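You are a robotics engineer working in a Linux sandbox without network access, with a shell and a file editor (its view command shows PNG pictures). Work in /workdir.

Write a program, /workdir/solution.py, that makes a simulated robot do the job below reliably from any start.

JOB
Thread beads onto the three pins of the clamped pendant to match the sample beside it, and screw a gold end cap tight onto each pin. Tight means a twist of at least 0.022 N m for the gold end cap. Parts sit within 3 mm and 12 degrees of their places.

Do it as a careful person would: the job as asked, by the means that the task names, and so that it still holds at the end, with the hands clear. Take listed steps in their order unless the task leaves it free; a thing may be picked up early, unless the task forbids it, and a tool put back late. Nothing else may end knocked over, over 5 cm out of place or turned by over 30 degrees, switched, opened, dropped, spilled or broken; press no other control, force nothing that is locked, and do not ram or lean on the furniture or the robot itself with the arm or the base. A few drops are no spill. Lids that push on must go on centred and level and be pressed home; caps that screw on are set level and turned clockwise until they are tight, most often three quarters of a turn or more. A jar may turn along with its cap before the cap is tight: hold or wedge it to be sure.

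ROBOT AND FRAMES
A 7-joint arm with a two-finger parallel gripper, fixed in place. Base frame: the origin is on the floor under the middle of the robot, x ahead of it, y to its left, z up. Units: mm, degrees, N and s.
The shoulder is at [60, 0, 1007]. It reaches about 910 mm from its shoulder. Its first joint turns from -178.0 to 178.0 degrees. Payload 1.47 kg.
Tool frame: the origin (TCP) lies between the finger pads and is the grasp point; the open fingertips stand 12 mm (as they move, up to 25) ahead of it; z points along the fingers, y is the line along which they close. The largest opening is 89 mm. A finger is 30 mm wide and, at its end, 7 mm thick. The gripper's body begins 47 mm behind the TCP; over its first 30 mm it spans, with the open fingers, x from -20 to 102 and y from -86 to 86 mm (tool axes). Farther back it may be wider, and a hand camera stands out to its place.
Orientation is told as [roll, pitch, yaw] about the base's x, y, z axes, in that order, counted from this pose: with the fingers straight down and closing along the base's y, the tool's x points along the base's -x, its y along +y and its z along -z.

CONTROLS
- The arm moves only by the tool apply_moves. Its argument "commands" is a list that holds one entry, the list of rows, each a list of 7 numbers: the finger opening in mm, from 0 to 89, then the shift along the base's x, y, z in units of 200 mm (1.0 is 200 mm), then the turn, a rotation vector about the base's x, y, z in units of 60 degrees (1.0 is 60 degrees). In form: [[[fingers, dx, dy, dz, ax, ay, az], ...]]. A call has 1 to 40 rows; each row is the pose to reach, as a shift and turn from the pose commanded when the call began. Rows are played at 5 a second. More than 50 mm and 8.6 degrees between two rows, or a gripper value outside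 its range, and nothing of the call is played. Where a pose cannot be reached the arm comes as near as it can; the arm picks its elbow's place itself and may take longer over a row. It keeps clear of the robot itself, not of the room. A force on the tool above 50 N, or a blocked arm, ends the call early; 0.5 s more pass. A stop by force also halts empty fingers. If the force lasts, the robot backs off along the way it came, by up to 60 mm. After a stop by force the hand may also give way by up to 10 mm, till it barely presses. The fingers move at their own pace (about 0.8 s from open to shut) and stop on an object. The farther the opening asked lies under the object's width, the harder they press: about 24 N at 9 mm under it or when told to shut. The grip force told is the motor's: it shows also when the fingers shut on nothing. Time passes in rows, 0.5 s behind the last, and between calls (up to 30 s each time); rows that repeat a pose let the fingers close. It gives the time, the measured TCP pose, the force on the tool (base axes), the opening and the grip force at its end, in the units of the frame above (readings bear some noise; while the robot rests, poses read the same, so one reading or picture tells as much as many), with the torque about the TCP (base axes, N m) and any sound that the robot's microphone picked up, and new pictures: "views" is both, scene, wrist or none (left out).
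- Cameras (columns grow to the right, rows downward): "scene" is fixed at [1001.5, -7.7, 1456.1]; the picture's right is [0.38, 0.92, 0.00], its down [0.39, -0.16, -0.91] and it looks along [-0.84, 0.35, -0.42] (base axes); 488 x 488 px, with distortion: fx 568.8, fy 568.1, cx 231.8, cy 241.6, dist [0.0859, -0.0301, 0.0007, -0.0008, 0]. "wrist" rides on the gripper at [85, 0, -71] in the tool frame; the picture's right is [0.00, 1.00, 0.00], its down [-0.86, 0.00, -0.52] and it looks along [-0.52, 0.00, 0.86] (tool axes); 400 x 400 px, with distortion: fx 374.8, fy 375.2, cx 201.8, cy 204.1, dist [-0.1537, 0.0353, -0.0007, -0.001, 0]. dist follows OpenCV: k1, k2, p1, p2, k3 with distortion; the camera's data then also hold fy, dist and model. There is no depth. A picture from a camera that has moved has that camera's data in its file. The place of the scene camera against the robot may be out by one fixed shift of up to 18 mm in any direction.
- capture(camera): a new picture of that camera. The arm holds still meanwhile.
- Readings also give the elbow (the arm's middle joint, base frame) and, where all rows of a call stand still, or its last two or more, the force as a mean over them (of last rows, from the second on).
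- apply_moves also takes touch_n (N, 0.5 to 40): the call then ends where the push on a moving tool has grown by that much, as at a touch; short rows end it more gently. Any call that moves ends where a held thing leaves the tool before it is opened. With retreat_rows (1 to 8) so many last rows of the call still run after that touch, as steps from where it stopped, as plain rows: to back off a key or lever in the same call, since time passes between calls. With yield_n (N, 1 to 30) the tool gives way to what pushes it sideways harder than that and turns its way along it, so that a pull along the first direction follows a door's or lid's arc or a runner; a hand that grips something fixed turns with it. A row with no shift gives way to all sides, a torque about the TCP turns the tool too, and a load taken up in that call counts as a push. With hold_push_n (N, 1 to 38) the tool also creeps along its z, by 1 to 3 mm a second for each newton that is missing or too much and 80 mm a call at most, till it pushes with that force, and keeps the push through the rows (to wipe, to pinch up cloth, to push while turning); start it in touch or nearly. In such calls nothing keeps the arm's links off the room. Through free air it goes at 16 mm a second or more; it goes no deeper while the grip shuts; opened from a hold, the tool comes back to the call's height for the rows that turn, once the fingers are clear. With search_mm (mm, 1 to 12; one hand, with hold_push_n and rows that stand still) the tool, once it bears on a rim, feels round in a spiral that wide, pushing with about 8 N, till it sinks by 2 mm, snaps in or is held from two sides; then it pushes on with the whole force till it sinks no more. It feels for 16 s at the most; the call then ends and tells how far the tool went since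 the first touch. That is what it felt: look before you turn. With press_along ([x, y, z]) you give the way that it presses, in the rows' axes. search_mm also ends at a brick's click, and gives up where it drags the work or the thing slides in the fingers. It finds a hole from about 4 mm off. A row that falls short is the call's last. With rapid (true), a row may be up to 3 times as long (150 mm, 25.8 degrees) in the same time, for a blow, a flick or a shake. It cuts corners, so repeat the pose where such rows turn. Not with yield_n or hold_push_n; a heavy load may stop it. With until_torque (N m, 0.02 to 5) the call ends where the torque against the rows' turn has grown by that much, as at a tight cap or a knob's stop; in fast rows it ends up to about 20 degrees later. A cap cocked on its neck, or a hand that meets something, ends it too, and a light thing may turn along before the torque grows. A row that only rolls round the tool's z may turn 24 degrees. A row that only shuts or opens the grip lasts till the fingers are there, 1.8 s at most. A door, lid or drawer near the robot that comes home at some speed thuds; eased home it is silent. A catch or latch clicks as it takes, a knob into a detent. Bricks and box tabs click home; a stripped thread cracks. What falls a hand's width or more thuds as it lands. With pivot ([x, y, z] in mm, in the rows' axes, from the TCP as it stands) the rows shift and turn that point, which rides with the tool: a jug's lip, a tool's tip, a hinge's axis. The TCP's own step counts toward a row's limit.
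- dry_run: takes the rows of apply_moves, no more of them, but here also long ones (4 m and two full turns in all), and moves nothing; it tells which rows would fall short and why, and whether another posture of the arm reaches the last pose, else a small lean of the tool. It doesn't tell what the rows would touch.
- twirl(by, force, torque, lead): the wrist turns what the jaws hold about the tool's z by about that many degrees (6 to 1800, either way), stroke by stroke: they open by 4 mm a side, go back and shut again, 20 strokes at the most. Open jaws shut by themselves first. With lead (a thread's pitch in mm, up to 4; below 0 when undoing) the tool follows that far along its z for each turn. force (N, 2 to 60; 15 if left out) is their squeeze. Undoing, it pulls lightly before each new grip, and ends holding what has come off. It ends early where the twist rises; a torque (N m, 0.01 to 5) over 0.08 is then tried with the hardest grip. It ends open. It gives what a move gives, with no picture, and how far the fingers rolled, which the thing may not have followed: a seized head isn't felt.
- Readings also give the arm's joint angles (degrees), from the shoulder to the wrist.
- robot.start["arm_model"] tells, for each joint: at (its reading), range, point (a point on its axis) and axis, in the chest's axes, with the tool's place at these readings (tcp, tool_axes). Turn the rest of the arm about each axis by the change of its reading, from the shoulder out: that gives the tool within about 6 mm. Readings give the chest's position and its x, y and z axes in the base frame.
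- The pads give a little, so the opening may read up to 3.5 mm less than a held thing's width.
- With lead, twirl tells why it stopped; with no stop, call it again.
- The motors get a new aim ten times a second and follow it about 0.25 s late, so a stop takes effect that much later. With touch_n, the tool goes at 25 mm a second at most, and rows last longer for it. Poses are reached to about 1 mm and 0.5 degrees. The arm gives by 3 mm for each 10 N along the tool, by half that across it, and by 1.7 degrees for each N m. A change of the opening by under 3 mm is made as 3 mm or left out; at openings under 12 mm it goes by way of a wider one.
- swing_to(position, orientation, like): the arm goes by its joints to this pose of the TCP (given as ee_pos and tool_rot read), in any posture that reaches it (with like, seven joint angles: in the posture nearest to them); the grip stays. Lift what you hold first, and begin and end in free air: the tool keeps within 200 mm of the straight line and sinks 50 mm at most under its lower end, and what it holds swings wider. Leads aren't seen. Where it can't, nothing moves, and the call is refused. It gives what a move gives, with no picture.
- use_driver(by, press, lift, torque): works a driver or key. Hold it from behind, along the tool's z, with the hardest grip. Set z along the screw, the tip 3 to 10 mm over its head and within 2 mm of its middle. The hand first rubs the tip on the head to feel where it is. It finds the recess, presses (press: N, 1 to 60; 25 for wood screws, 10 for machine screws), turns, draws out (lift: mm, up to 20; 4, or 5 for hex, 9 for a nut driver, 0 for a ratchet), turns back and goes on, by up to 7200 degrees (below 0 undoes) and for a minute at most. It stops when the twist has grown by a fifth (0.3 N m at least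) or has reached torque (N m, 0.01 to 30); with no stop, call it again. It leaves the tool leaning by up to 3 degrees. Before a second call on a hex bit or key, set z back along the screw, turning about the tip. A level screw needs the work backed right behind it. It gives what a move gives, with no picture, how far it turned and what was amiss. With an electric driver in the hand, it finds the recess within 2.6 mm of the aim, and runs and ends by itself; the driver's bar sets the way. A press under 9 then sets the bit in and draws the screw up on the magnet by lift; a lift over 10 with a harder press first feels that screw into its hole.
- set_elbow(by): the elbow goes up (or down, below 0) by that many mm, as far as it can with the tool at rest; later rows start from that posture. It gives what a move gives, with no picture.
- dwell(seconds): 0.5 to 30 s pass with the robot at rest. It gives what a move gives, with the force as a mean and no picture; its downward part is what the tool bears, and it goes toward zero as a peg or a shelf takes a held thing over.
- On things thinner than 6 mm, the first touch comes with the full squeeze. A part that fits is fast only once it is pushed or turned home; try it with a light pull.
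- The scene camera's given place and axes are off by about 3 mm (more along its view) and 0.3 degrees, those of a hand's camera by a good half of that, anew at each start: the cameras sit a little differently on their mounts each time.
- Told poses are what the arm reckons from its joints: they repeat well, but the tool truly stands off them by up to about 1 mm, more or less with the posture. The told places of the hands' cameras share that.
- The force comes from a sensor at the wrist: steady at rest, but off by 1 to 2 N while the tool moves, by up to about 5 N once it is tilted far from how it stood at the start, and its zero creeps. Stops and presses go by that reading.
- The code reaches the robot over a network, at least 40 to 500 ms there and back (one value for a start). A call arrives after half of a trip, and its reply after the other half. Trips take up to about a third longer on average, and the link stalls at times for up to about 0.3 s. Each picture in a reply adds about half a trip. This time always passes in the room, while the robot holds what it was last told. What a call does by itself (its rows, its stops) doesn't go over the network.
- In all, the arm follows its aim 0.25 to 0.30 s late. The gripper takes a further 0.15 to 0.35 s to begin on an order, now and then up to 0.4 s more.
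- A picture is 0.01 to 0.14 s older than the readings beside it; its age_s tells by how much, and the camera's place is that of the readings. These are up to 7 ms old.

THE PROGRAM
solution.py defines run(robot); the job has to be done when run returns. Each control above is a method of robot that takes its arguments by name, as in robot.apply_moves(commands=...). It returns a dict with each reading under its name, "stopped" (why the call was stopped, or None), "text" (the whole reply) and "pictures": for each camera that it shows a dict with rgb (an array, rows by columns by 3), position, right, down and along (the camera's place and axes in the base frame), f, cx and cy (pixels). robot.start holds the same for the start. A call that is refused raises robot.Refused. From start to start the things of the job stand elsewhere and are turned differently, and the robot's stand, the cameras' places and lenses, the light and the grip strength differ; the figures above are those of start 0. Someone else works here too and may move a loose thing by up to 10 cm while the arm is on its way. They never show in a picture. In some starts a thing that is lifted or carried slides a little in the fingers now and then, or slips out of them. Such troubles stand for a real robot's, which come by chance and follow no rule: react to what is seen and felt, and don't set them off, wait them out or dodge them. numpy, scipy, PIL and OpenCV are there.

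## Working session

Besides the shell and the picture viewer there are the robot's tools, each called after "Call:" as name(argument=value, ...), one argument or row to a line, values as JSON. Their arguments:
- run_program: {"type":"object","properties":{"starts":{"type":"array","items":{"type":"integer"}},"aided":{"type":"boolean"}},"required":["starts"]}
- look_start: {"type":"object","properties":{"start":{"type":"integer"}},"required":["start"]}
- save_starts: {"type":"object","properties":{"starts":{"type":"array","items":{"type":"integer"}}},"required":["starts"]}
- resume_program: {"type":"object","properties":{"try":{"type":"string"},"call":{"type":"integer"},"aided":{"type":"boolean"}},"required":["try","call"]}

Start 0 reads:
clock: 0.0
ee_pos: [319.1, 26.1, 1265.9]
tool_rot: [-0.1, 0.1, 0.0]
contact_force: [0.0, 0.0, 0.0]
wrist_torque: [0.0, 0.0, 0.0]
gripper_width: 88.7
gripper_force: 0.1
joint angles: [85.3, -42.3, -31.8, 88.3, -26.2, 126.6, -135.6]
elbow: [74.2, -166.0, 1254.0]
chest position: [-0.2, 0.0, 1007.0]
chest axes: [[1.0, 0.0, 0.0], [0.0, 1.0, 0.0], [0.0, 0.0, 1.0]]
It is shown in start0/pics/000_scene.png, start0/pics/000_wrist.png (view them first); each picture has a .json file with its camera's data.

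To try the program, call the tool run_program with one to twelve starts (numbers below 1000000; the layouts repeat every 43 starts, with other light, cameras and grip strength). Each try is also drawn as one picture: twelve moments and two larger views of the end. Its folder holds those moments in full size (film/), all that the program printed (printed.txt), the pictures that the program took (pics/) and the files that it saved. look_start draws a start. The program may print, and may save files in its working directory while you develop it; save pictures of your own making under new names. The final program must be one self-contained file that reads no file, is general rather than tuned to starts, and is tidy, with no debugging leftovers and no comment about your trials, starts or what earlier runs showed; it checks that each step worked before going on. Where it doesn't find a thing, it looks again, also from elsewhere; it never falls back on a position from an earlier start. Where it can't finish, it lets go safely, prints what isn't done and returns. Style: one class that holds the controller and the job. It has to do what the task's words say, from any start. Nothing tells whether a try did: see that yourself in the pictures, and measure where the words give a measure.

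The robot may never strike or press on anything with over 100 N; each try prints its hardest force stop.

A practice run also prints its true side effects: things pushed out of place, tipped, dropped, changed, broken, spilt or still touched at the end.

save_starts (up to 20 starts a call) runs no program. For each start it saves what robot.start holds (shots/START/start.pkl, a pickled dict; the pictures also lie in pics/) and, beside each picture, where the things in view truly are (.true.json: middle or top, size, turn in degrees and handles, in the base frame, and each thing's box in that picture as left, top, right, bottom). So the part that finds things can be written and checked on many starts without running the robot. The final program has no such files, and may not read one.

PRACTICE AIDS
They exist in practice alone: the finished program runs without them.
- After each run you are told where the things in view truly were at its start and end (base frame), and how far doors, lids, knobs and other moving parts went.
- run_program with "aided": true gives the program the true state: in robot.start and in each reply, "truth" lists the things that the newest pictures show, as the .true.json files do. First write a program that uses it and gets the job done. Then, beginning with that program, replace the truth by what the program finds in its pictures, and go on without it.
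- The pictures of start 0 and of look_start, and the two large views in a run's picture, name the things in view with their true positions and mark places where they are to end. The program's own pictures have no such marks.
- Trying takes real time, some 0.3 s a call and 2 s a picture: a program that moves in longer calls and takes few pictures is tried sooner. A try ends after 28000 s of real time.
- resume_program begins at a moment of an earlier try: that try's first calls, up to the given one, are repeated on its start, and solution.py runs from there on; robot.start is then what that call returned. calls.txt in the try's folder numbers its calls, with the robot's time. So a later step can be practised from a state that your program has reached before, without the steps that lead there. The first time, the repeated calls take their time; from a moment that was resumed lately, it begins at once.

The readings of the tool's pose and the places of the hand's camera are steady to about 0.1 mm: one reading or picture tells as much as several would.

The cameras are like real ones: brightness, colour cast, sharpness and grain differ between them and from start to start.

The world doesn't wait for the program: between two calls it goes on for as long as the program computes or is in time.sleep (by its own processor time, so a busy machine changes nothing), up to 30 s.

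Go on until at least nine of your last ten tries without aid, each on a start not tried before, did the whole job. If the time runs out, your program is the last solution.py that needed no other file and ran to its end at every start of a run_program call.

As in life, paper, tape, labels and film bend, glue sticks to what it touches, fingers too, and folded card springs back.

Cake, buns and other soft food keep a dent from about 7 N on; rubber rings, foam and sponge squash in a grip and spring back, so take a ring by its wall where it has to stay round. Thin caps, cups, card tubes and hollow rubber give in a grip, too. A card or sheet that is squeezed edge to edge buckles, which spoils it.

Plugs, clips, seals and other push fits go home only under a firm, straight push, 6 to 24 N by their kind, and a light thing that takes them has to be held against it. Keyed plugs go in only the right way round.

```bash
cd /workdir; ls -laR . | head -50; cat start0/pics/*.json; nproc; free -g; python3 -V; pip list 2>/dev/null
```

```text
.:
total 16
drwxr-xr-x  4 agent agent 4096 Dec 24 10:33 .
drwxr-xr-x 22 root  root  4096 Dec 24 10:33 ..
drwxr-xr-x  2 agent agent 4096 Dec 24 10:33 pics
drwxr-xr-x  3 agent agent 4096 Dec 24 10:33 start0

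./pics:
total 8
drwxr-xr-x 2 agent agent 4096 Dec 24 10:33 .
drwxr-xr-x 4 agent agent 4096 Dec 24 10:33 ..

./start0:
total 12
drwxr-xr-x 3 agent agent 4096 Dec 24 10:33 .
drwxr-xr-x 4 agent agent 4096 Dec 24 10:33 ..
drwxr-xr-x 2 agent agent 4096 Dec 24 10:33 pics

./start0/pics:
total 592
drwxr-xr-x 2 agent agent   4096 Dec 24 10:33 .
drwxr-xr-x 3 agent agent   4096 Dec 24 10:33 ..
-rw-r--r-- 1 agent agent    273 Jan  1  1970 000_scene.json
-rw-r--r-- 1 agent agent 346772 Jan  1  1970 000_scene.png
-rw-r--r-- 1 agent agent    271 Jan  1  1970 000_wrist.json
-rw-r--r-- 1 agent agent 240011 Jan  1  1970 000_wrist.png
{"position": [1001.5, -7.7, 1456.1], "right": [0.3845, 0.9231, 0.0], "down": [0.3886, -0.1619, -0.9071], "along": [-0.8373, 0.3488, -0.421], "f": 568.8, "cx": 231.8, "cy": 241.6, "fy": 568.1, "dist": [0.0859, -0.0301, 0.0007, -0.0008, 0], "model": "radial", "age_s": 0.044}{"position": [232.6, 27.2, 1337.6], "right": [-0.0013, 1.0, -0.0021], "down": [0.8572, 0.0021, 0.515], "along": [0.515, -0.0012, -0.8572], "f": 374.8, "cx": 201.8, "cy": 204.1, "fy": 375.2, "dist": [-0.1537, 0.0353, -0.0007, -0.001, 0], "model": "radial", "age_s": 0.028}2
               total        used        free      shared  buff/cache   available
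Mem:               3           0           3           0           0           3
Swap:              0           0           0
Python 3.13.15
```

View /workdir/start0/pics/000_scene.png

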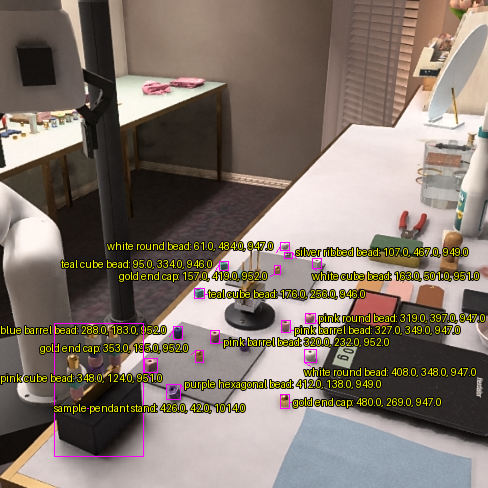

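View /workdir/start0/pics/000_wrist.png

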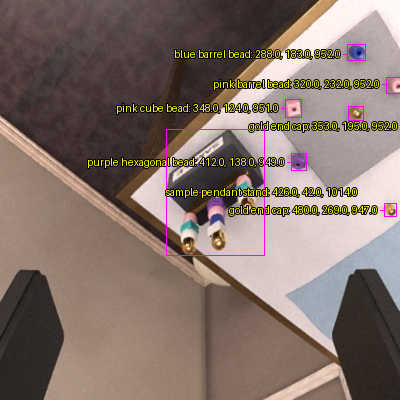

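Call:
save_starts(
  starts=[0,1,2,3,4,5,6,7,8,9,10,11,12,13,14,15,16,17,18,19],
)

```text
shots/0: start.pkl, pics/000_scene.true.json, pics/000_wrist.true.json
shots/1: start.pkl, pics/000_scene.true.json, pics/000_wrist.true.json
shots/2: start.pkl, pics/000_scene.true.json, pics/000_wrist.true.json
shots/3: start.pkl, pics/000_scene.true.json, pics/000_wrist.true.json
shots/4: start.pkl, pics/000_scene.true.json, pics/000_wrist.true.json
shots/5: start.pkl, pics/000_scene.true.json, pics/000_wrist.true.json
shots/6: start.pkl, pics/000_scene.true.json, pics/000_wrist.true.json
shots/7: start.pkl, pics/000_scene.true.json, pics/000_wrist.true.json
shots/8: start.pkl, pics/000_scene.true.json, pics/000_wrist.true.json
shots/9: start.pkl, pics/000_scene.true.json, pics/000_wrist.true.json
shots/10: start.pkl, pics/000_scene.true.json, pics/000_wrist.true.json
shots/11: start.pkl, pics/000_scene.true.json, pics/000_wrist.true.json
shots/12: start.pkl, pics/000_scene.true.json, pics/000_wrist.true.json
shots/13: start.pkl, pics/000_scene.true.json, pics/000_wrist.true.json
shots/14: start.pkl, pics/000_scene.true.json, pics/000_wrist.true.json
shots/15: start.pkl, pics/000_scene.true.json, pics/000_wrist.true.json
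shots/16: start.pkl, pics/000_scene.true.json, pics/000_wrist.true.json
shots/17: start.pkl, pics/000_scene.true.json, pics/000_wrist.true.json
shots/18: start.pkl, pics/000_scene.true.json, pics/000_wrist.true.json
shots/19: start.pkl, pics/000_scene.true.json, pics/000_wrist.true.json
```

Call:
look_start(
  start=1,
)

```text
clock: 0.0
ee_pos: [91.3, 307.0, 1280.0]
tool_rot: [0.0, 0.0, 0.0]
contact_force: [0.0, 0.0, 0.0]
wrist_torque: [0.0, 0.0, 0.0]
gripper_width: 88.7
gripper_force: 0.1
joint angles: [83.5, -17.4, 0.5, 80.4, 0.2, 117.0, -96.0]
elbow: [55.1, -37.3, 1302.0]
chest position: [0.0, -0.1, 1007.1]
chest axes: [[1.0, 0.0, 0.0], [0.0, 1.0, 0.0], [0.0, 0.0, 1.0]]
pictures: runs/002_start1/pics/000_scene.png, runs/002_start1/pics/000_wrist.png
```

```bash
cd /workdir; ls -R shots/0 runs; cat shots/0/pics/000_scene.true.json; echo; cat shots/0/pics/000_wrist.true.json; python3 -c "
import pickle
d=pickle.load(open('shots/0/start.pkl','rb'))
for k,v in d.items():
    if k=='pictures':
        for c,p in v.items(): print(c,{a:(b if a!='rgb' else b.shape) for a,b in p.items()})
    else: print(k,v)
"
```

```text
runs:
002_start1

runs/002_start1:
pics

runs/002_start1/pics:
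000_scene.json
000_scene.png
000_wrist.json
000_wrist.png

shots/0:
pics
start.pkl

shots/0/pics:
000_scene.json
000_scene.png
000_scene.true.json
000_wrist.json
000_wrist.png
000_wrist.true.json
{"time_s": 0.0, "things": [{"name": "pink barrel bead", "centre": [320.0, 232.0, 952.0], "size": [14.0, 14.0, 15.0], "yaw": -29.0, "tilt": 0, "foot_top_z": [945.0, 960.0], "box": [210, 330, 219, 343]}, {"name": "teal cube bead", "centre": [95.0, 334.0, 946.0], "size": [18.0, 18.0, 13.0], "yaw": 38.0, "tilt": 0, "foot_top_z": [940.0, 953.0], "box": [219, 261, 228, 270]}, {"name": "white round bead", "centre": [408.0, 348.0, 947.0], "size": [15.0, 15.0, 14.0], "yaw": -165.0, "tilt": 0, "foot_top_z": [940.0, 953.0], "box": [304, 349, 316, 362]}, {"name": "silver ribbed bead", "centre": [107.0, 467.0, 949.0], "size": [15.0, 15.0, 9.0], "yaw": -78.0, "tilt": 0, "foot_top_z": [945.0, 954.0], "box": [284, 252, 292, 258]}, {"name": "purple hexagonal bead", "centre": [412.0, 138.0, 949.0], "size": [16.0, 18.0, 12.0], "yaw": 162.0, "tilt": 25, "foot_top_z": [939.0, 959.0], "box": [166, 384, 180, 399]}, {"name": "pink round bead", "centre": [319.0, 397.0, 947.0], "size": [15.0, 15.0, 14.0], "yaw": -4.0, "tilt": 0, "foot_top_z": [940.0, 953.0], "box": [305, 313, 315, 323]}, {"name": "blue barrel bead", "centre": [288.0, 183.0, 952.0], "size": [14.0, 14.0, 15.0], "yaw": -40.0, "tilt": 0, "foot_top_z": [945.0, 960.0], "box": [173, 326, 182, 339]}, {"name": "white cube bead", "centre": [163.0, 501.0, 951.0], "size": [18.0, 18.0, 13.0], "yaw": 158.0, "tilt": 0, "foot_top_z": [945.0, 958.0], "box": [312, 258, 321, 268]}, {"name": "pink barrel bead", "centre": [327.0, 349.0, 947.0], "size": [14.0, 14.0, 15.0], "yaw": -70.0, "tilt": 0, "foot_top_z": [940.0, 955.0], "box": [281, 320, 290, 332]}, {"name":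 "teal cube bead", "centre": [176.0, 256.0, 946.0], "size": [18.0, 18.0, 13.0], "yaw": 142.0, "tilt": 0, "foot_top_z": [940.0, 953.0], "box": [194, 288, 204, 298]}, {"name": "white round bead", "centre": [61.0, 484.0, 947.0], "size": [15.0, 15.0, 14.0], "yaw": 3.0, "tilt": 0, "foot_top_z": [940.0, 953.0], "box": [280, 242, 289, 250]}, {"name": "gold end cap", "centre": [157.0, 419.0, 952.0], "size": [12.0, 12.0, 14.0], "yaw": -45.0, "tilt": 0, "foot_top_z": [945.0, 959.0], "box": [274, 265, 280, 274]}, {"name": "gold end cap", "centre": [480.0, 269.0, 947.0], "size": [12.0, 12.0, 14.0], "yaw": 170.0, "tilt": 0, "foot_top_z": [940.0, 954.0], "box": [280, 394, 289, 408]}, {"name": "gold end cap", "centre": [353.0, 195.0, 952.0], "size": [12.0, 12.0, 14.0], "yaw": -49.0, "tilt": 0, "foot_top_z": [945.0, 959.0], "box": [195, 350, 203, 362]}, {"name": "sample pendant stand", "centre": [426.0, 42.0, 1014.0], "size": [90.0, 60.0, 148.0], "yaw": -51.0, "tilt": 0, "foot_top_z": [940.0, 1088.0], "box": [54, 323, 143, 456]}, {"name": "pink cube bead", "centre": [348.0, 124.0, 951.0], "size": [18.0, 18.0, 13.0], "yaw": -29.0, "tilt": 0, "foot_top_z": [945.0, 958.0], "box": [144, 358, 157, 372]}]}
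{"time_s": 0.0, "things": [{"name": "pink barrel bead", "centre": [320.0, 232.0, 952.0], "size": [14.0, 14.0, 15.0], "yaw": -29.0, "tilt": 0, "foot_top_z": [945.0, 960.0], "box": [386, 77, 404, 93]}, {"name": "teal cube bead", "centre": [95.0, 334.0, 946.0], "size": [18.0, 18.0, 13.0], "yaw": 38.0, "tilt": 0, "foot_top_z": [940.0, 953.0]}, {"name": "white round bead", "centre": [408.0, 348.0, 947.0], "size": [15.0, 15.0, 14.0], "yaw": -165.0, "tilt": 0, "foot_top_z": [940.0, 953.0]}, {"name": "silver ribbed bead", "centre": [107.0, 467.0, 949.0], "size": [15.0, 15.0, 9.0], "yaw": -78.0, "tilt": 0, "foot_top_z": [945.0, 954.0]}, {"name": "purple hexagonal bead", "centre": [412.0, 138.0, 949.0], "size": [16.0, 18.0, 12.0], "yaw": 162.0, "tilt": 25, "foot_top_z": [939.0, 959.0], "box": [291, 153, 306, 170]}, {"name": "pink round bead", "centre": [319.0, 397.0, 947.0], "size": [15.0, 15.0, 14.0], "yaw": -4.0, "tilt": 0, "foot_top_z": [940.0, 953.0]}, {"name": "blue barrel bead", "centre": [288.0, 183.0, 952.0], "size": [14.0, 14.0, 15.0], "yaw": -40.0, "tilt": 0, "foot_top_z": [945.0, 960.0], "box": [347, 44, 365, 60]}, {"name": "white cube bead", "centre": [163.0, 501.0, 951.0], "size": [18.0, 18.0, 13.0], "yaw": 158.0, "tilt": 0, "foot_top_z": [945.0, 958.0]}, {"name": "pink barrel bead", "centre": [327.0, 349.0, 947.0], "size": [14.0, 14.0, 15.0], "yaw": -70.0, "tilt": 0, "foot_top_z": [940.0, 955.0]}, {"name": "teal cube bead", "centre": [176.0, 256.0, 946.0], "size": [18.0, 18.0, 13.0], "yaw": 142.0, "tilt": 0, "foot_top_z": [940.0, 953.0]}, {"name": "white round bead", "centre": [61.0, 484.0, 947.0], "size": [15.0, 15.0, 14.0], "yaw": 3.0, "tilt": 0, "foot_top_z": [940.0, 953.0]}, {"name": "gold end cap", "centre": [157.0, 419.0, 952.0], "size": [12.0, 12.0, 14.0], "yaw":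 -45.0, "tilt": 0, "foot_top_z": [945.0, 959.0]}, {"name": "gold end cap", "centre": [480.0, 269.0, 947.0], "size": [12.0, 12.0, 14.0], "yaw": 170.0, "tilt": 0, "foot_top_z": [940.0, 954.0], "box": [384, 203, 396, 216]}, {"name": "gold end cap", "centre": [353.0, 195.0, 952.0], "size": [12.0, 12.0, 14.0], "yaw": -49.0, "tilt": 0, "foot_top_z": [945.0, 959.0], "box": [348, 106, 363, 120]}, {"name": "sample pendant stand", "centre": [426.0, 42.0, 1014.0], "size": [90.0, 60.0, 148.0], "yaw": -51.0, "tilt": 0, "foot_top_z": [940.0, 1088.0], "box": [166, 129, 264, 255]}, {"name": "pink cube bead", "centre": [348.0, 124.0, 951.0], "size": [18.0, 18.0, 13.0], "yaw": -29.0, "tilt": 0, "foot_top_z": [945.0, 958.0], "box": [285, 99, 301, 117]}]}stopped None
text clock: 0.0
ee_pos: [319.1, 26.1, 1265.9]
tool_rot: [-0.1, 0.1, 0.0]
contact_force: [0.0, 0.0, 0.0]
wrist_torque: [0.0, 0.0, 0.0]
gripper_width: 88.7
gripper_force: 0.1
joint angles: [85.3, -42.3, -31.8, 88.3, -26.2, 126.6, -135.6]
elbow: [74.2, -166.0, 1254.0]
chest position: [-0.2, 0.0, 1007.0]
chest axes: [[1.0, 0.0, 0.0], [0.0, 1.0, 0.0], [0.0, 0.0, 1.0]]
clock 0.0
ee_pos [319.1, 26.1, 1265.9]
tool_rot [-0.1, 0.1, 0.0]
contact_force [0.0, 0.0, 0.0]
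wrist_torque [0.0, 0.0, 0.0]
gripper_width 88.7
gripper_force 0.1
joint angles [85.3, -42.3, -31.8, 88.3, -26.2, 126.6, -135.6]
elbow [74.2, -166.0, 1254.0]
chest position [-0.2, 0.0, 1007.0]
chest axes [[1.0, 0.0, 0.0], [0.0, 1.0, 0.0], [0.0, 0.0, 1.0]]
scene {'position': array([1001.5,   -7.7, 1456.1]), 'right': array([0.3845, 0.9231, 0.    ]), 'down': array([ 0.3886, -0.1619, -0.9071]), 'along': array([-0.8373,  0.3488, -0.421 ]), 'f': 568.8, 'cx': 231.8, 'cy': 241.6, 'fy': 568.1, 'dist': array([ 0.0859, -0.0301,  0.0007, -0.0008,  0.    ]), 'model': 'radial', 'age_s': 0.044, 'rgb': (488, 488, 3)}
wrist {'position': array([ 232.6,   27.2, 1337.6]), 'right': array([-0.0013,  1.    , -0.0021]), 'down': array([0.8572, 0.0021, 0.515 ]), 'along': array([ 0.515 , -0.0012, -0.8572]), 'f': 374.8, 'cx': 201.8, 'cy': 204.1, 'fy': 375.2, 'dist': array([-0.1537,  0.0353, -0.0007, -0.001 ,  0.    ]), 'model': 'radial', 'age_s': 0.028, 'rgb': (400, 400, 3)}
arm_model {'at': [85.28, -42.34, -31.8, 88.33, -26.2, 126.6, -135.63], 'range': [[-175.0, 175.0], [-116.0, 118.0], [-175.0, 175.0], [-3.0, 181.0], [-175.0, 175.0], [-95.0, 178.0], [-175.0, 175.0]], 'point': [[60.0, 0.0, 0.0], [60.0, 0.0, 0.0], [43.8, -196.7, 216.6], [74.1, -166.1, 246.6], [265.4, -26.6, 505.9], [265.4, -26.6, 505.9], [319.5, 26.3, 408.7]], 'axis': [[0.0, 0.0, 1.0], [-0.9966, 0.0822, 0.0], [-0.0554, -0.6713, 0.7391], [-0.815, 0.458, 0.3549], [0.5749, 0.563, 0.5937], [-0.6994, 0.7147, -0.0004], [-0.002, -0.0025, -1.0]], 'slides': [False, False, False, False, False, False, False], 'tcp': [319.2, 26.0, 258.9], 'tool_axes': [[-1.0, -0.0003, 0.002], [-0.0003, 1.0, -0.0025], [-0.002, -0.0025, -1.0]]}
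```

View /workdir/runs/002_start1/pics/000_scene.png

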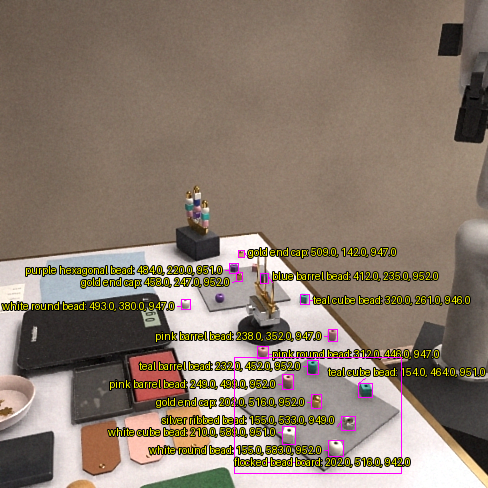

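View /workdir/runs/002_start1/pics/000_wrist.png

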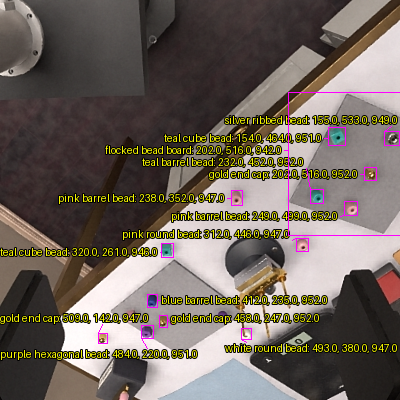

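Call:
save_starts(
  starts=[20,21,22,23,24,25,26,27,28,29,30,31,32,33,34,35,36,37,38,39],
)

```text
shots/20: start.pkl, pics/000_scene.true.json, pics/000_wrist.true.json
shots/21: start.pkl, pics/000_scene.true.json, pics/000_wrist.true.json
shots/22: start.pkl, pics/000_scene.true.json, pics/000_wrist.true.json
shots/23: start.pkl, pics/000_scene.true.json, pics/000_wrist.true.json
shots/24: start.pkl, pics/000_scene.true.json, pics/000_wrist.true.json
shots/25: start.pkl, pics/000_scene.true.json, pics/000_wrist.true.json
shots/26: start.pkl, pics/000_scene.true.json, pics/000_wrist.true.json
shots/27: start.pkl, pics/000_scene.true.json, pics/000_wrist.true.json
shots/28: start.pkl, pics/000_scene.true.json, pics/000_wrist.true.json
shots/29: start.pkl, pics/000_scene.true.json, pics/000_wrist.true.json
shots/30: start.pkl, pics/000_scene.true.json, pics/000_wrist.true.json
shots/31: start.pkl, pics/000_scene.true.json, pics/000_wrist.true.json
shots/32: start.pkl, pics/000_scene.true.json, pics/000_wrist.true.json
shots/33: start.pkl, pics/000_scene.true.json, pics/000_wrist.true.json
shots/34: start.pkl, pics/000_scene.true.json, pics/000_wrist.true.json
shots/35: start.pkl, pics/000_scene.true.json, pics/000_wrist.true.json
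shots/36: start.pkl, pics/000_scene.true.json, pics/000_wrist.true.json
shots/37: start.pkl, pics/000_scene.true.json, pics/000_wrist.true.json
shots/38: start.pkl, pics/000_scene.true.json, pics/000_wrist.true.json
shots/39: start.pkl, pics/000_scene.true.json, pics/000_wrist.true.json
```

Call:
save_starts(
  starts=[40,41,42,43,44,86],
)

```text
shots/40: start.pkl, pics/000_scene.true.json, pics/000_wrist.true.json
shots/41: start.pkl, pics/000_scene.true.json, pics/000_wrist.true.json
shots/42: start.pkl, pics/000_scene.true.json, pics/000_wrist.true.json
shots/43: start.pkl, pics/000_scene.true.json, pics/000_wrist.true.json
shots/44: start.pkl, pics/000_scene.true.json, pics/000_wrist.true.json
shots/86: start.pkl, pics/000_scene.true.json, pics/000_wrist.true.json
```

```bash
cd /workdir; mkdir -p dev view; cat > dev/mont0.py <<'E'
import pickle, numpy as np, cv2, sys
def load(i): return pickle.load(open(f'shots/{i}/start.pkl','rb'))
ids=[int(a) for a in sys.argv[2:]]
cam=sys.argv[1]
ims=[]
for i in ids:
    im=load(i)['pictures'][cam]['rgb'][:,:,::-1].copy()
    cv2.putText(im,str(i),(5,20),0,0.7,(0,255,255),2)
    ims.append(im)
while len(ims)%3: ims.append(ims[0]*0)
cv2.imwrite('view/m.png',np.vstack([np.hstack(ims[k:k+3]) for k in range(0,len(ims),3)]))
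E
python3 dev/mont0.py scene 0 1 2 3 4 5 6 7 8; cp view/m.png view/m1.png;python3 dev/mont0.py wrist 0 1 2 3 4 5 6 7 8
```

```text
(no output)
```

View /workdir/view/m1.png

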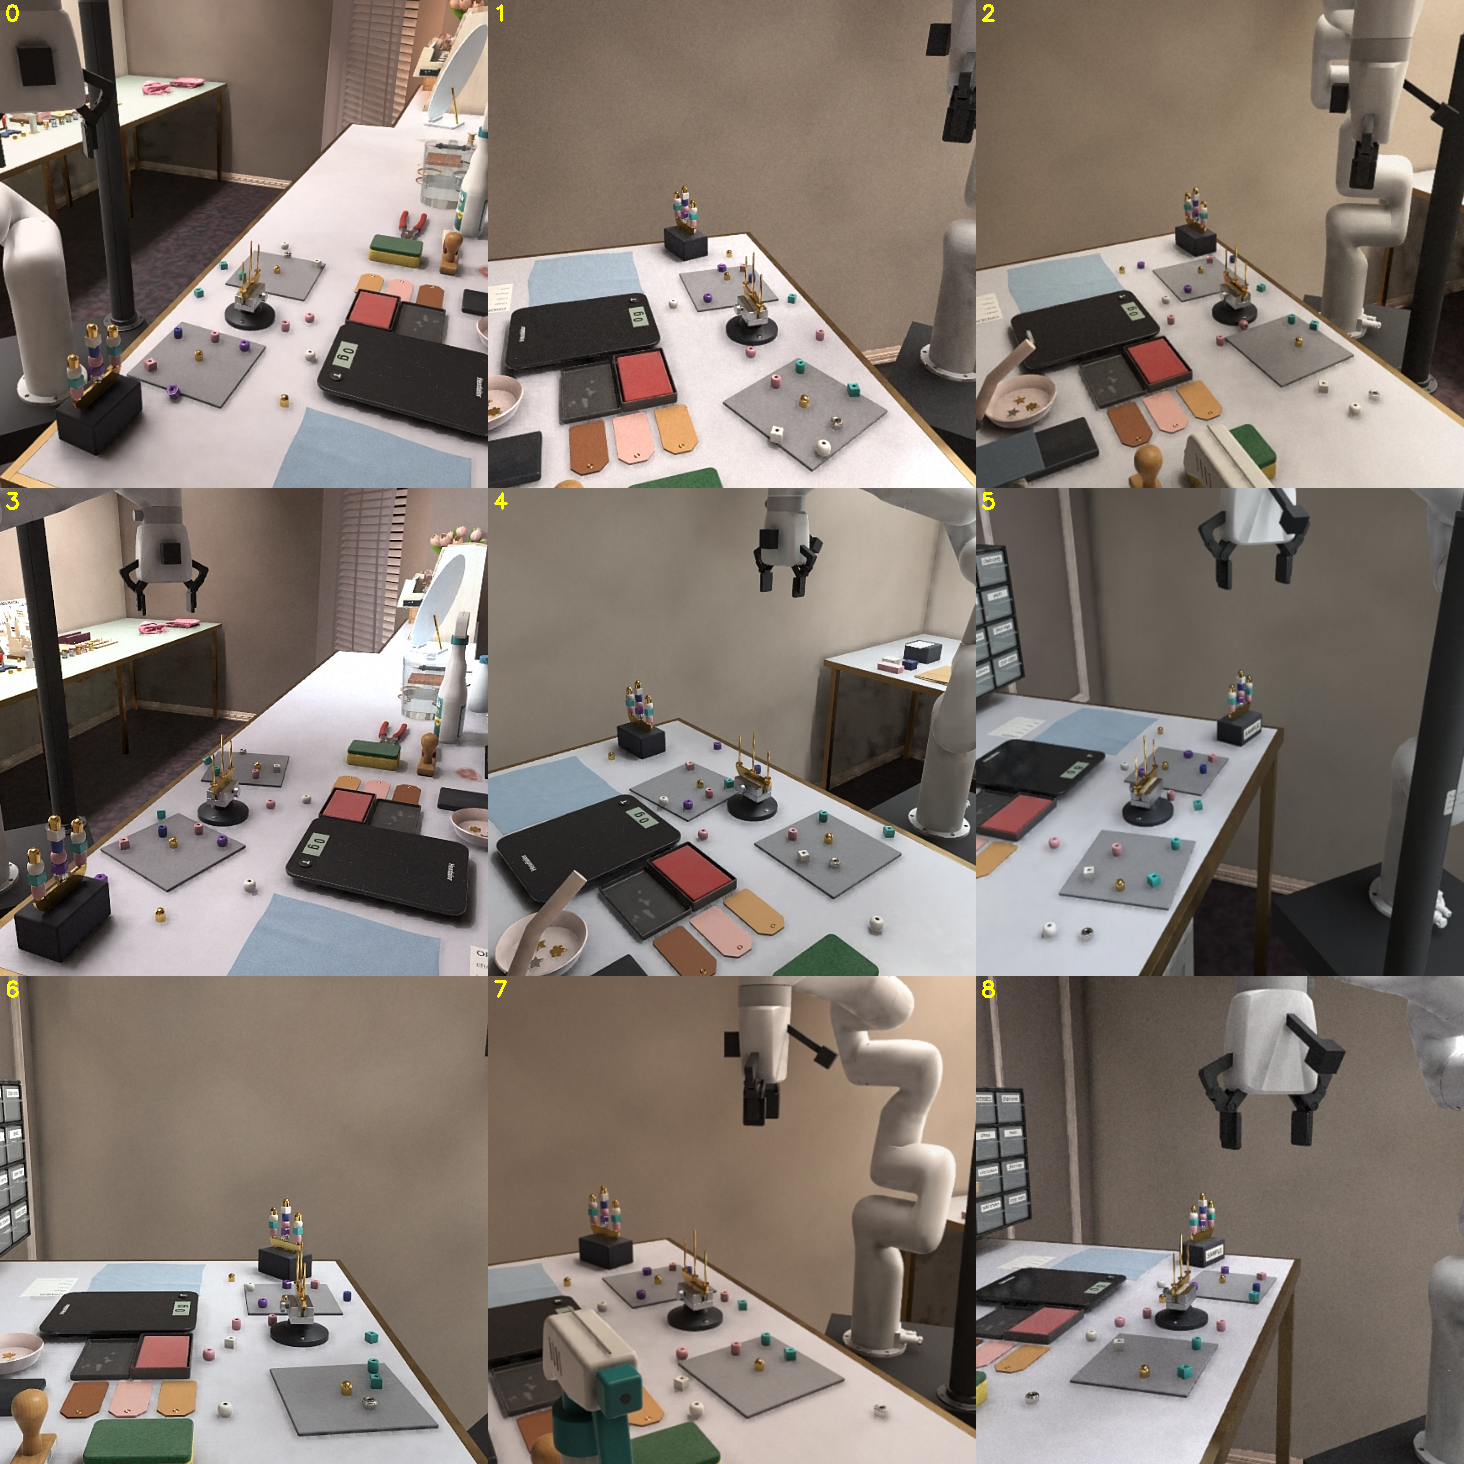

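View /workdir/view/m.png

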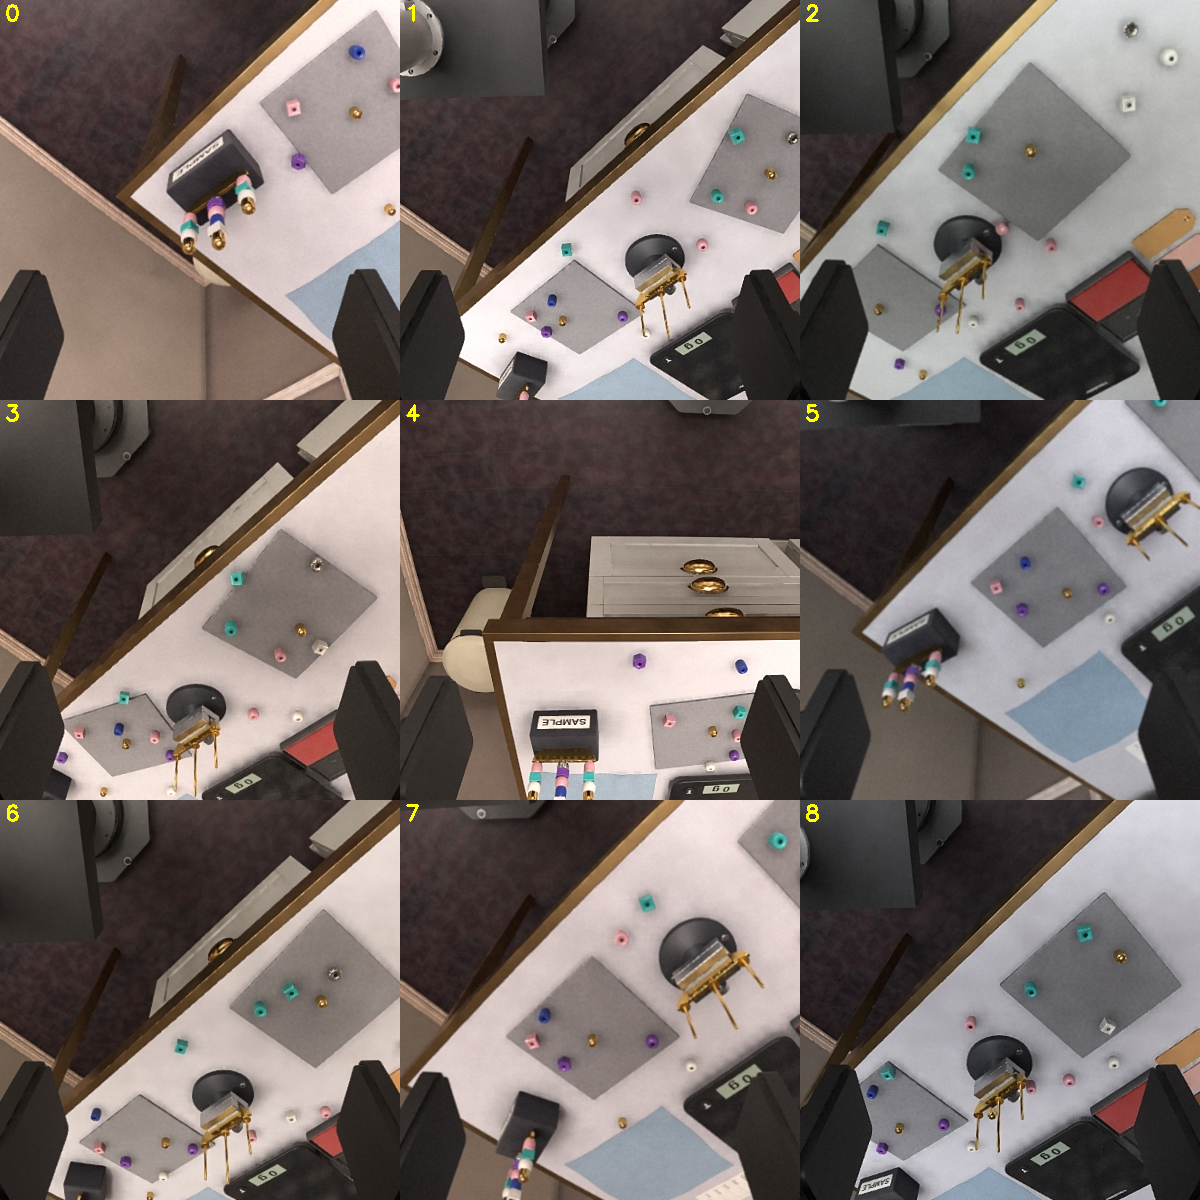

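```bash
cd /workdir; cat > dev/tab.py <<'E'
import json, collections
names=collections.Counter()
for i in range(45):
    th={}
    for c in ('scene','wrist'):
        for t in json.load(open(f'shots/{i}/pics/000_{c}.true.json'))['things']:
            th[(t['name'],tuple(t['centre']))]=t
    cnt=collections.Counter(k[0] for k in th)
    for n,c in cnt.items(): names[n]=max(names[n],c)
    print(i,len(th),[ (t['name'],t['centre'],t['yaw'],t['tilt'],t['size']) for t in th.values() if t['tilt'] or ('bead' not in t['name'] and 'cap' not in t['name']) or 'board' in t['name']])
print(names)
E
python3 dev/tab.py
```

```text
0 16 [('purple hexagonal bead', [412.0, 138.0, 949.0], 162.0, 25, [16.0, 18.0, 12.0]), ('sample pendant stand', [426.0, 42.0, 1014.0], -51.0, 0, [90.0, 60.0, 148.0])]
1 16 [('flocked bead board', [202.0, 516.0, 942.0], -20.0, 0, [150.0, 150.0, 5.0])]
2 16 [('pink round bead', [207.0, 391.0, 947.0], -134.0, 90, [15.0, 15.0, 14.0]), ('flocked bead board', [124.0, 425.0, 942.0], -40.0, 0, [150.0, 150.0, 5.0])]
3 16 [('teal cube bead', [136.0, 430.0, 949.0], -32.0, 26, [18.0, 18.0, 13.0]), ('teal cube bead', [318.0, 286.0, 948.0], 35.0, 26, [18.0, 18.0, 13.0]), ('flocked bead board', [185.0, 494.0, 942.0], -33.0, 0, [150.0, 150.0, 5.0])]
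4 16 [('sample pendant stand', [583.0, -386.0, 1014.0], -88.0, 0, [90.0, 60.0, 148.0])]
5 16 [('pink barrel bead', [258.0, 368.0, 947.0], -78.0, 180, [14.0, 14.0, 15.0]), ('flocked bead board', [348.0, 316.0, 942.0], -47.0, 0, [150.0, 150.0, 5.0])]
6 16 [('flocked bead board', [155.0, 526.0, 942.0], -39.0, 0, [150.0, 150.0, 5.0])]
7 16 []
8 16 [('flocked bead board', [192.0, 454.0, 942.0], -45.0, 0, [150.0, 150.0, 5.0])]
9 16 []
10 16 [('teal cube bead', [41.0, 403.0, 949.0], -19.0, 31, [18.0, 18.0, 13.0]), ('sample pendant stand', [420.0, 59.0, 1014.0], -66.0, 0, [90.0, 60.0, 148.0])]
11 16 [('pink barrel bead', [180.0, 347.0, 946.0], -124.0, 90, [14.0, 14.0, 15.0]), ('flocked bead board', [129.0, 418.0, 942.0], -41.0, 0, [150.0, 150.0, 5.0])]
12 16 [('sample pendant stand', [149.0, -551.0, 1014.0], -160.0, 0, [90.0, 60.0, 148.0])]
13 16 [('silver ribbed bead', [531.0, 278.0, 944.0], -20.0, 180, [15.0, 15.0, 9.0]), ('sample pendant stand', [556.0, -303.0, 1014.0], -83.0, 0, [90.0, 60.0, 148.0])]
14 16 [('teal cube bead', [85.0, 501.0, 947.0], -18.0, 90, [18.0, 18.0, 13.0]), ('flocked bead board', [157.0, 560.0, 942.0], -45.0, 0, [150.0, 150.0, 5.0])]
15 16 []
16 16 [('sample pendant stand', [573.0, 157.0, 1014.0], -42.0, 0, [90.0, 60.0, 148.0]), ('flocked bead board', [482.0, 306.0, 942.0], -45.0, 0, [150.0, 150.0, 5.0])]
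17 15 [('purple hexagonal bead', [513.0, -58.0, 949.0], -148.0, 28, [16.0, 18.0, 12.0])]
18 16 [('flocked bead board', [164.0, 520.0, 942.0], -35.0, 0, [150.0, 150.0, 5.0])]
19 16 [('teal cube bead', [245.0, 256.0, 949.0], 25.0, 30, [18.0, 18.0, 13.0])]
20 16 [('flocked bead board', [446.0, 23.0, 942.0], -90.0, 0, [150.0, 150.0, 5.0])]
21 16 [('teal cube bead', [279.0, 421.0, 947.0], -159.0, 90, [18.0, 18.0, 13.0]), ('gold end cap', [493.0, 377.0, 946.0], -45.0, 90, [12.0, 12.0, 14.0]), ('flocked bead board', [168.0, 595.0, 942.0], -51.0, 0, [150.0, 150.0, 5.0])]
22 16 [('pink barrel bead', [436.0, 24.0, 951.0], -95.0, 90, [14.0, 14.0, 15.0]), ('flocked bead board', [425.0, -25.0, 942.0], -92.0, 0, [150.0, 150.0, 5.0])]
23 16 [('purple hexagonal bead', [427.0, 137.0, 949.0], -103.0, 32, [16.0, 18.0, 12.0]), ('white round bead', [204.0, 563.0, 947.0], -78.0, 90, [15.0, 15.0, 14.0]), ('flocked bead board', [124.0, 399.0, 942.0], -47.0, 0, [150.0, 150.0, 5.0])]
24 16 [('flocked bead board', [338.0, 251.0, 942.0], -43.0, 0, [150.0, 150.0, 5.0])]
25 16 [('teal cube bead', [124.0, 302.0, 947.0], 154.0, 90, [18.0, 18.0, 13.0]), ('purple hexagonal bead', [529.0, 165.0, 949.0], 94.0, 28, [16.0, 18.0, 12.0]), ('flocked bead board', [442.0, 172.0, 942.0], -26.0, 0, [150.0, 150.0, 5.0])]
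26 16 [('flocked bead board', [119.0, 606.0, 942.0], -48.0, 0, [150.0, 150.0, 5.0])]
27 16 [('white round bead', [65.0, 661.0, 947.0], 147.0, 180, [15.0, 15.0, 14.0]), ('flocked bead board', [312.0, 335.0, 942.0], -65.0, 0, [150.0, 150.0, 5.0])]
28 16 [('teal cube bead', [257.0, -327.0, 947.0], 25.0, 90, [18.0, 18.0, 13.0]), ('sample pendant stand', [112.0, -528.0, 1014.0], -113.0, 0, [90.0, 60.0, 148.0])]
29 15 [('purple hexagonal bead', [213.0, -506.0, 948.0], 109.0, 25, [16.0, 18.0, 12.0]), ('flocked bead board', [473.0, -255.0, 942.0], -132.0, 0, [150.0, 150.0, 5.0])]
30 16 [('flocked bead board', [151.0, 493.0, 942.0], -49.0, 0, [150.0, 150.0, 5.0])]
31 16 [('blue barrel bead', [361.0, -84.0, 946.0], 89.0, 90, [14.0, 14.0, 15.0]), ('flocked bead board', [448.0, 241.0, 942.0], -87.0, 0, [150.0, 150.0, 5.0])]
32 16 [('teal cube bead', [537.0, 61.0, 947.0], -32.0, 90, [18.0, 18.0, 13.0]), ('flocked bead board', [411.0, 285.0, 942.0], -54.0, 0, [150.0, 150.0, 5.0])]
33 16 [('white cube bead', [295.0, 573.0, 947.0], 107.0, 90, [18.0, 18.0, 13.0]), ('flocked bead board', [218.0, 518.0, 942.0], -40.0, 0, [150.0, 150.0, 5.0])]
34 16 []
35 16 [('flocked bead board', [285.0, 311.0, 942.0], -50.0, 0, [150.0, 150.0, 5.0])]
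36 16 [('flocked bead board', [78.0, 450.0, 942.0], -40.0, 0, [150.0, 150.0, 5.0])]
37 14 []
38 16 [('white round bead', [517.0, 419.0, 947.0], 176.0, 90, [15.0, 15.0, 14.0]), ('flocked bead board', [457.0, 25.0, 942.0], -90.0, 0, [150.0, 150.0, 5.0])]
39 16 [('pink round bead', [202.0, 630.0, 947.0], -27.0, 90, [15.0, 15.0, 14.0]), ('teal cube bead', [181.0, 329.0, 947.0], 134.0, 90, [18.0, 18.0, 13.0]), ('sample pendant stand', [467.0, 253.0, 1014.0], -14.0, 0, [90.0, 60.0, 148.0]), ('flocked bead board', [294.0, 341.0, 942.0], -45.0, 0, [150.0, 150.0, 5.0])]
40 16 [('purple hexagonal bead', [419.0, -193.0, 946.0], 160.0, 180, [16.0, 18.0, 12.0]), ('white cube bead', [478.0, 236.0, 947.0], 69.0, 90, [18.0, 18.0, 13.0]), ('gold end cap', [407.0, -107.0, 951.0], 92.0, 90, [12.0, 12.0, 14.0]), ('flocked bead board', [414.0, -91.0, 942.0], -89.0, 0, [150.0, 150.0, 5.0])]
41 16 [('sample pendant stand', [431.0, -185.0, 1014.0], -78.0, 0, [90.0, 60.0, 148.0])]
42 16 [('flocked bead board', [420.0, 271.0, 942.0], -56.0, 0, [150.0, 150.0, 5.0])]
43 16 [('purple hexagonal bead', [412.0, 138.0, 949.0], 162.0, 25, [16.0, 18.0, 12.0]), ('flocked bead board', [157.0, 419.0, 942.0], -45.0, 0, [150.0, 150.0, 5.0])]
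44 16 []
Counter({'gold end cap': 3, 'pink barrel bead': 2, 'teal cube bead': 2, 'white round bead': 2, 'silver ribbed bead': 1, 'purple hexagonal bead': 1, 'pink round bead': 1, 'blue barrel bead': 1, 'white cube bead': 1, 'sample pendant stand': 1, 'pink cube bead': 1, 'teal barrel bead': 1, 'flocked bead board': 1, 'purple round bead': 1})
```

```bash
cd /workdir; python3 dev/mont0.py scene 9 10 11 12 13 14 15 16 17; cp view/m.png view/m1.png;python3 dev/mont0.py scene 18 19 20 21 22 23 24 25 26; cp view/m.png view/m2.png; python3 dev/mont0.py scene 27 28 29 30 31 32 33 34 35; cp view/m.png view/m3.png; python3 dev/mont0.py scene 36 37 38 39 40 41 42 43 86; cp view/m.png view/m4.png
```

```text
(no output)
```

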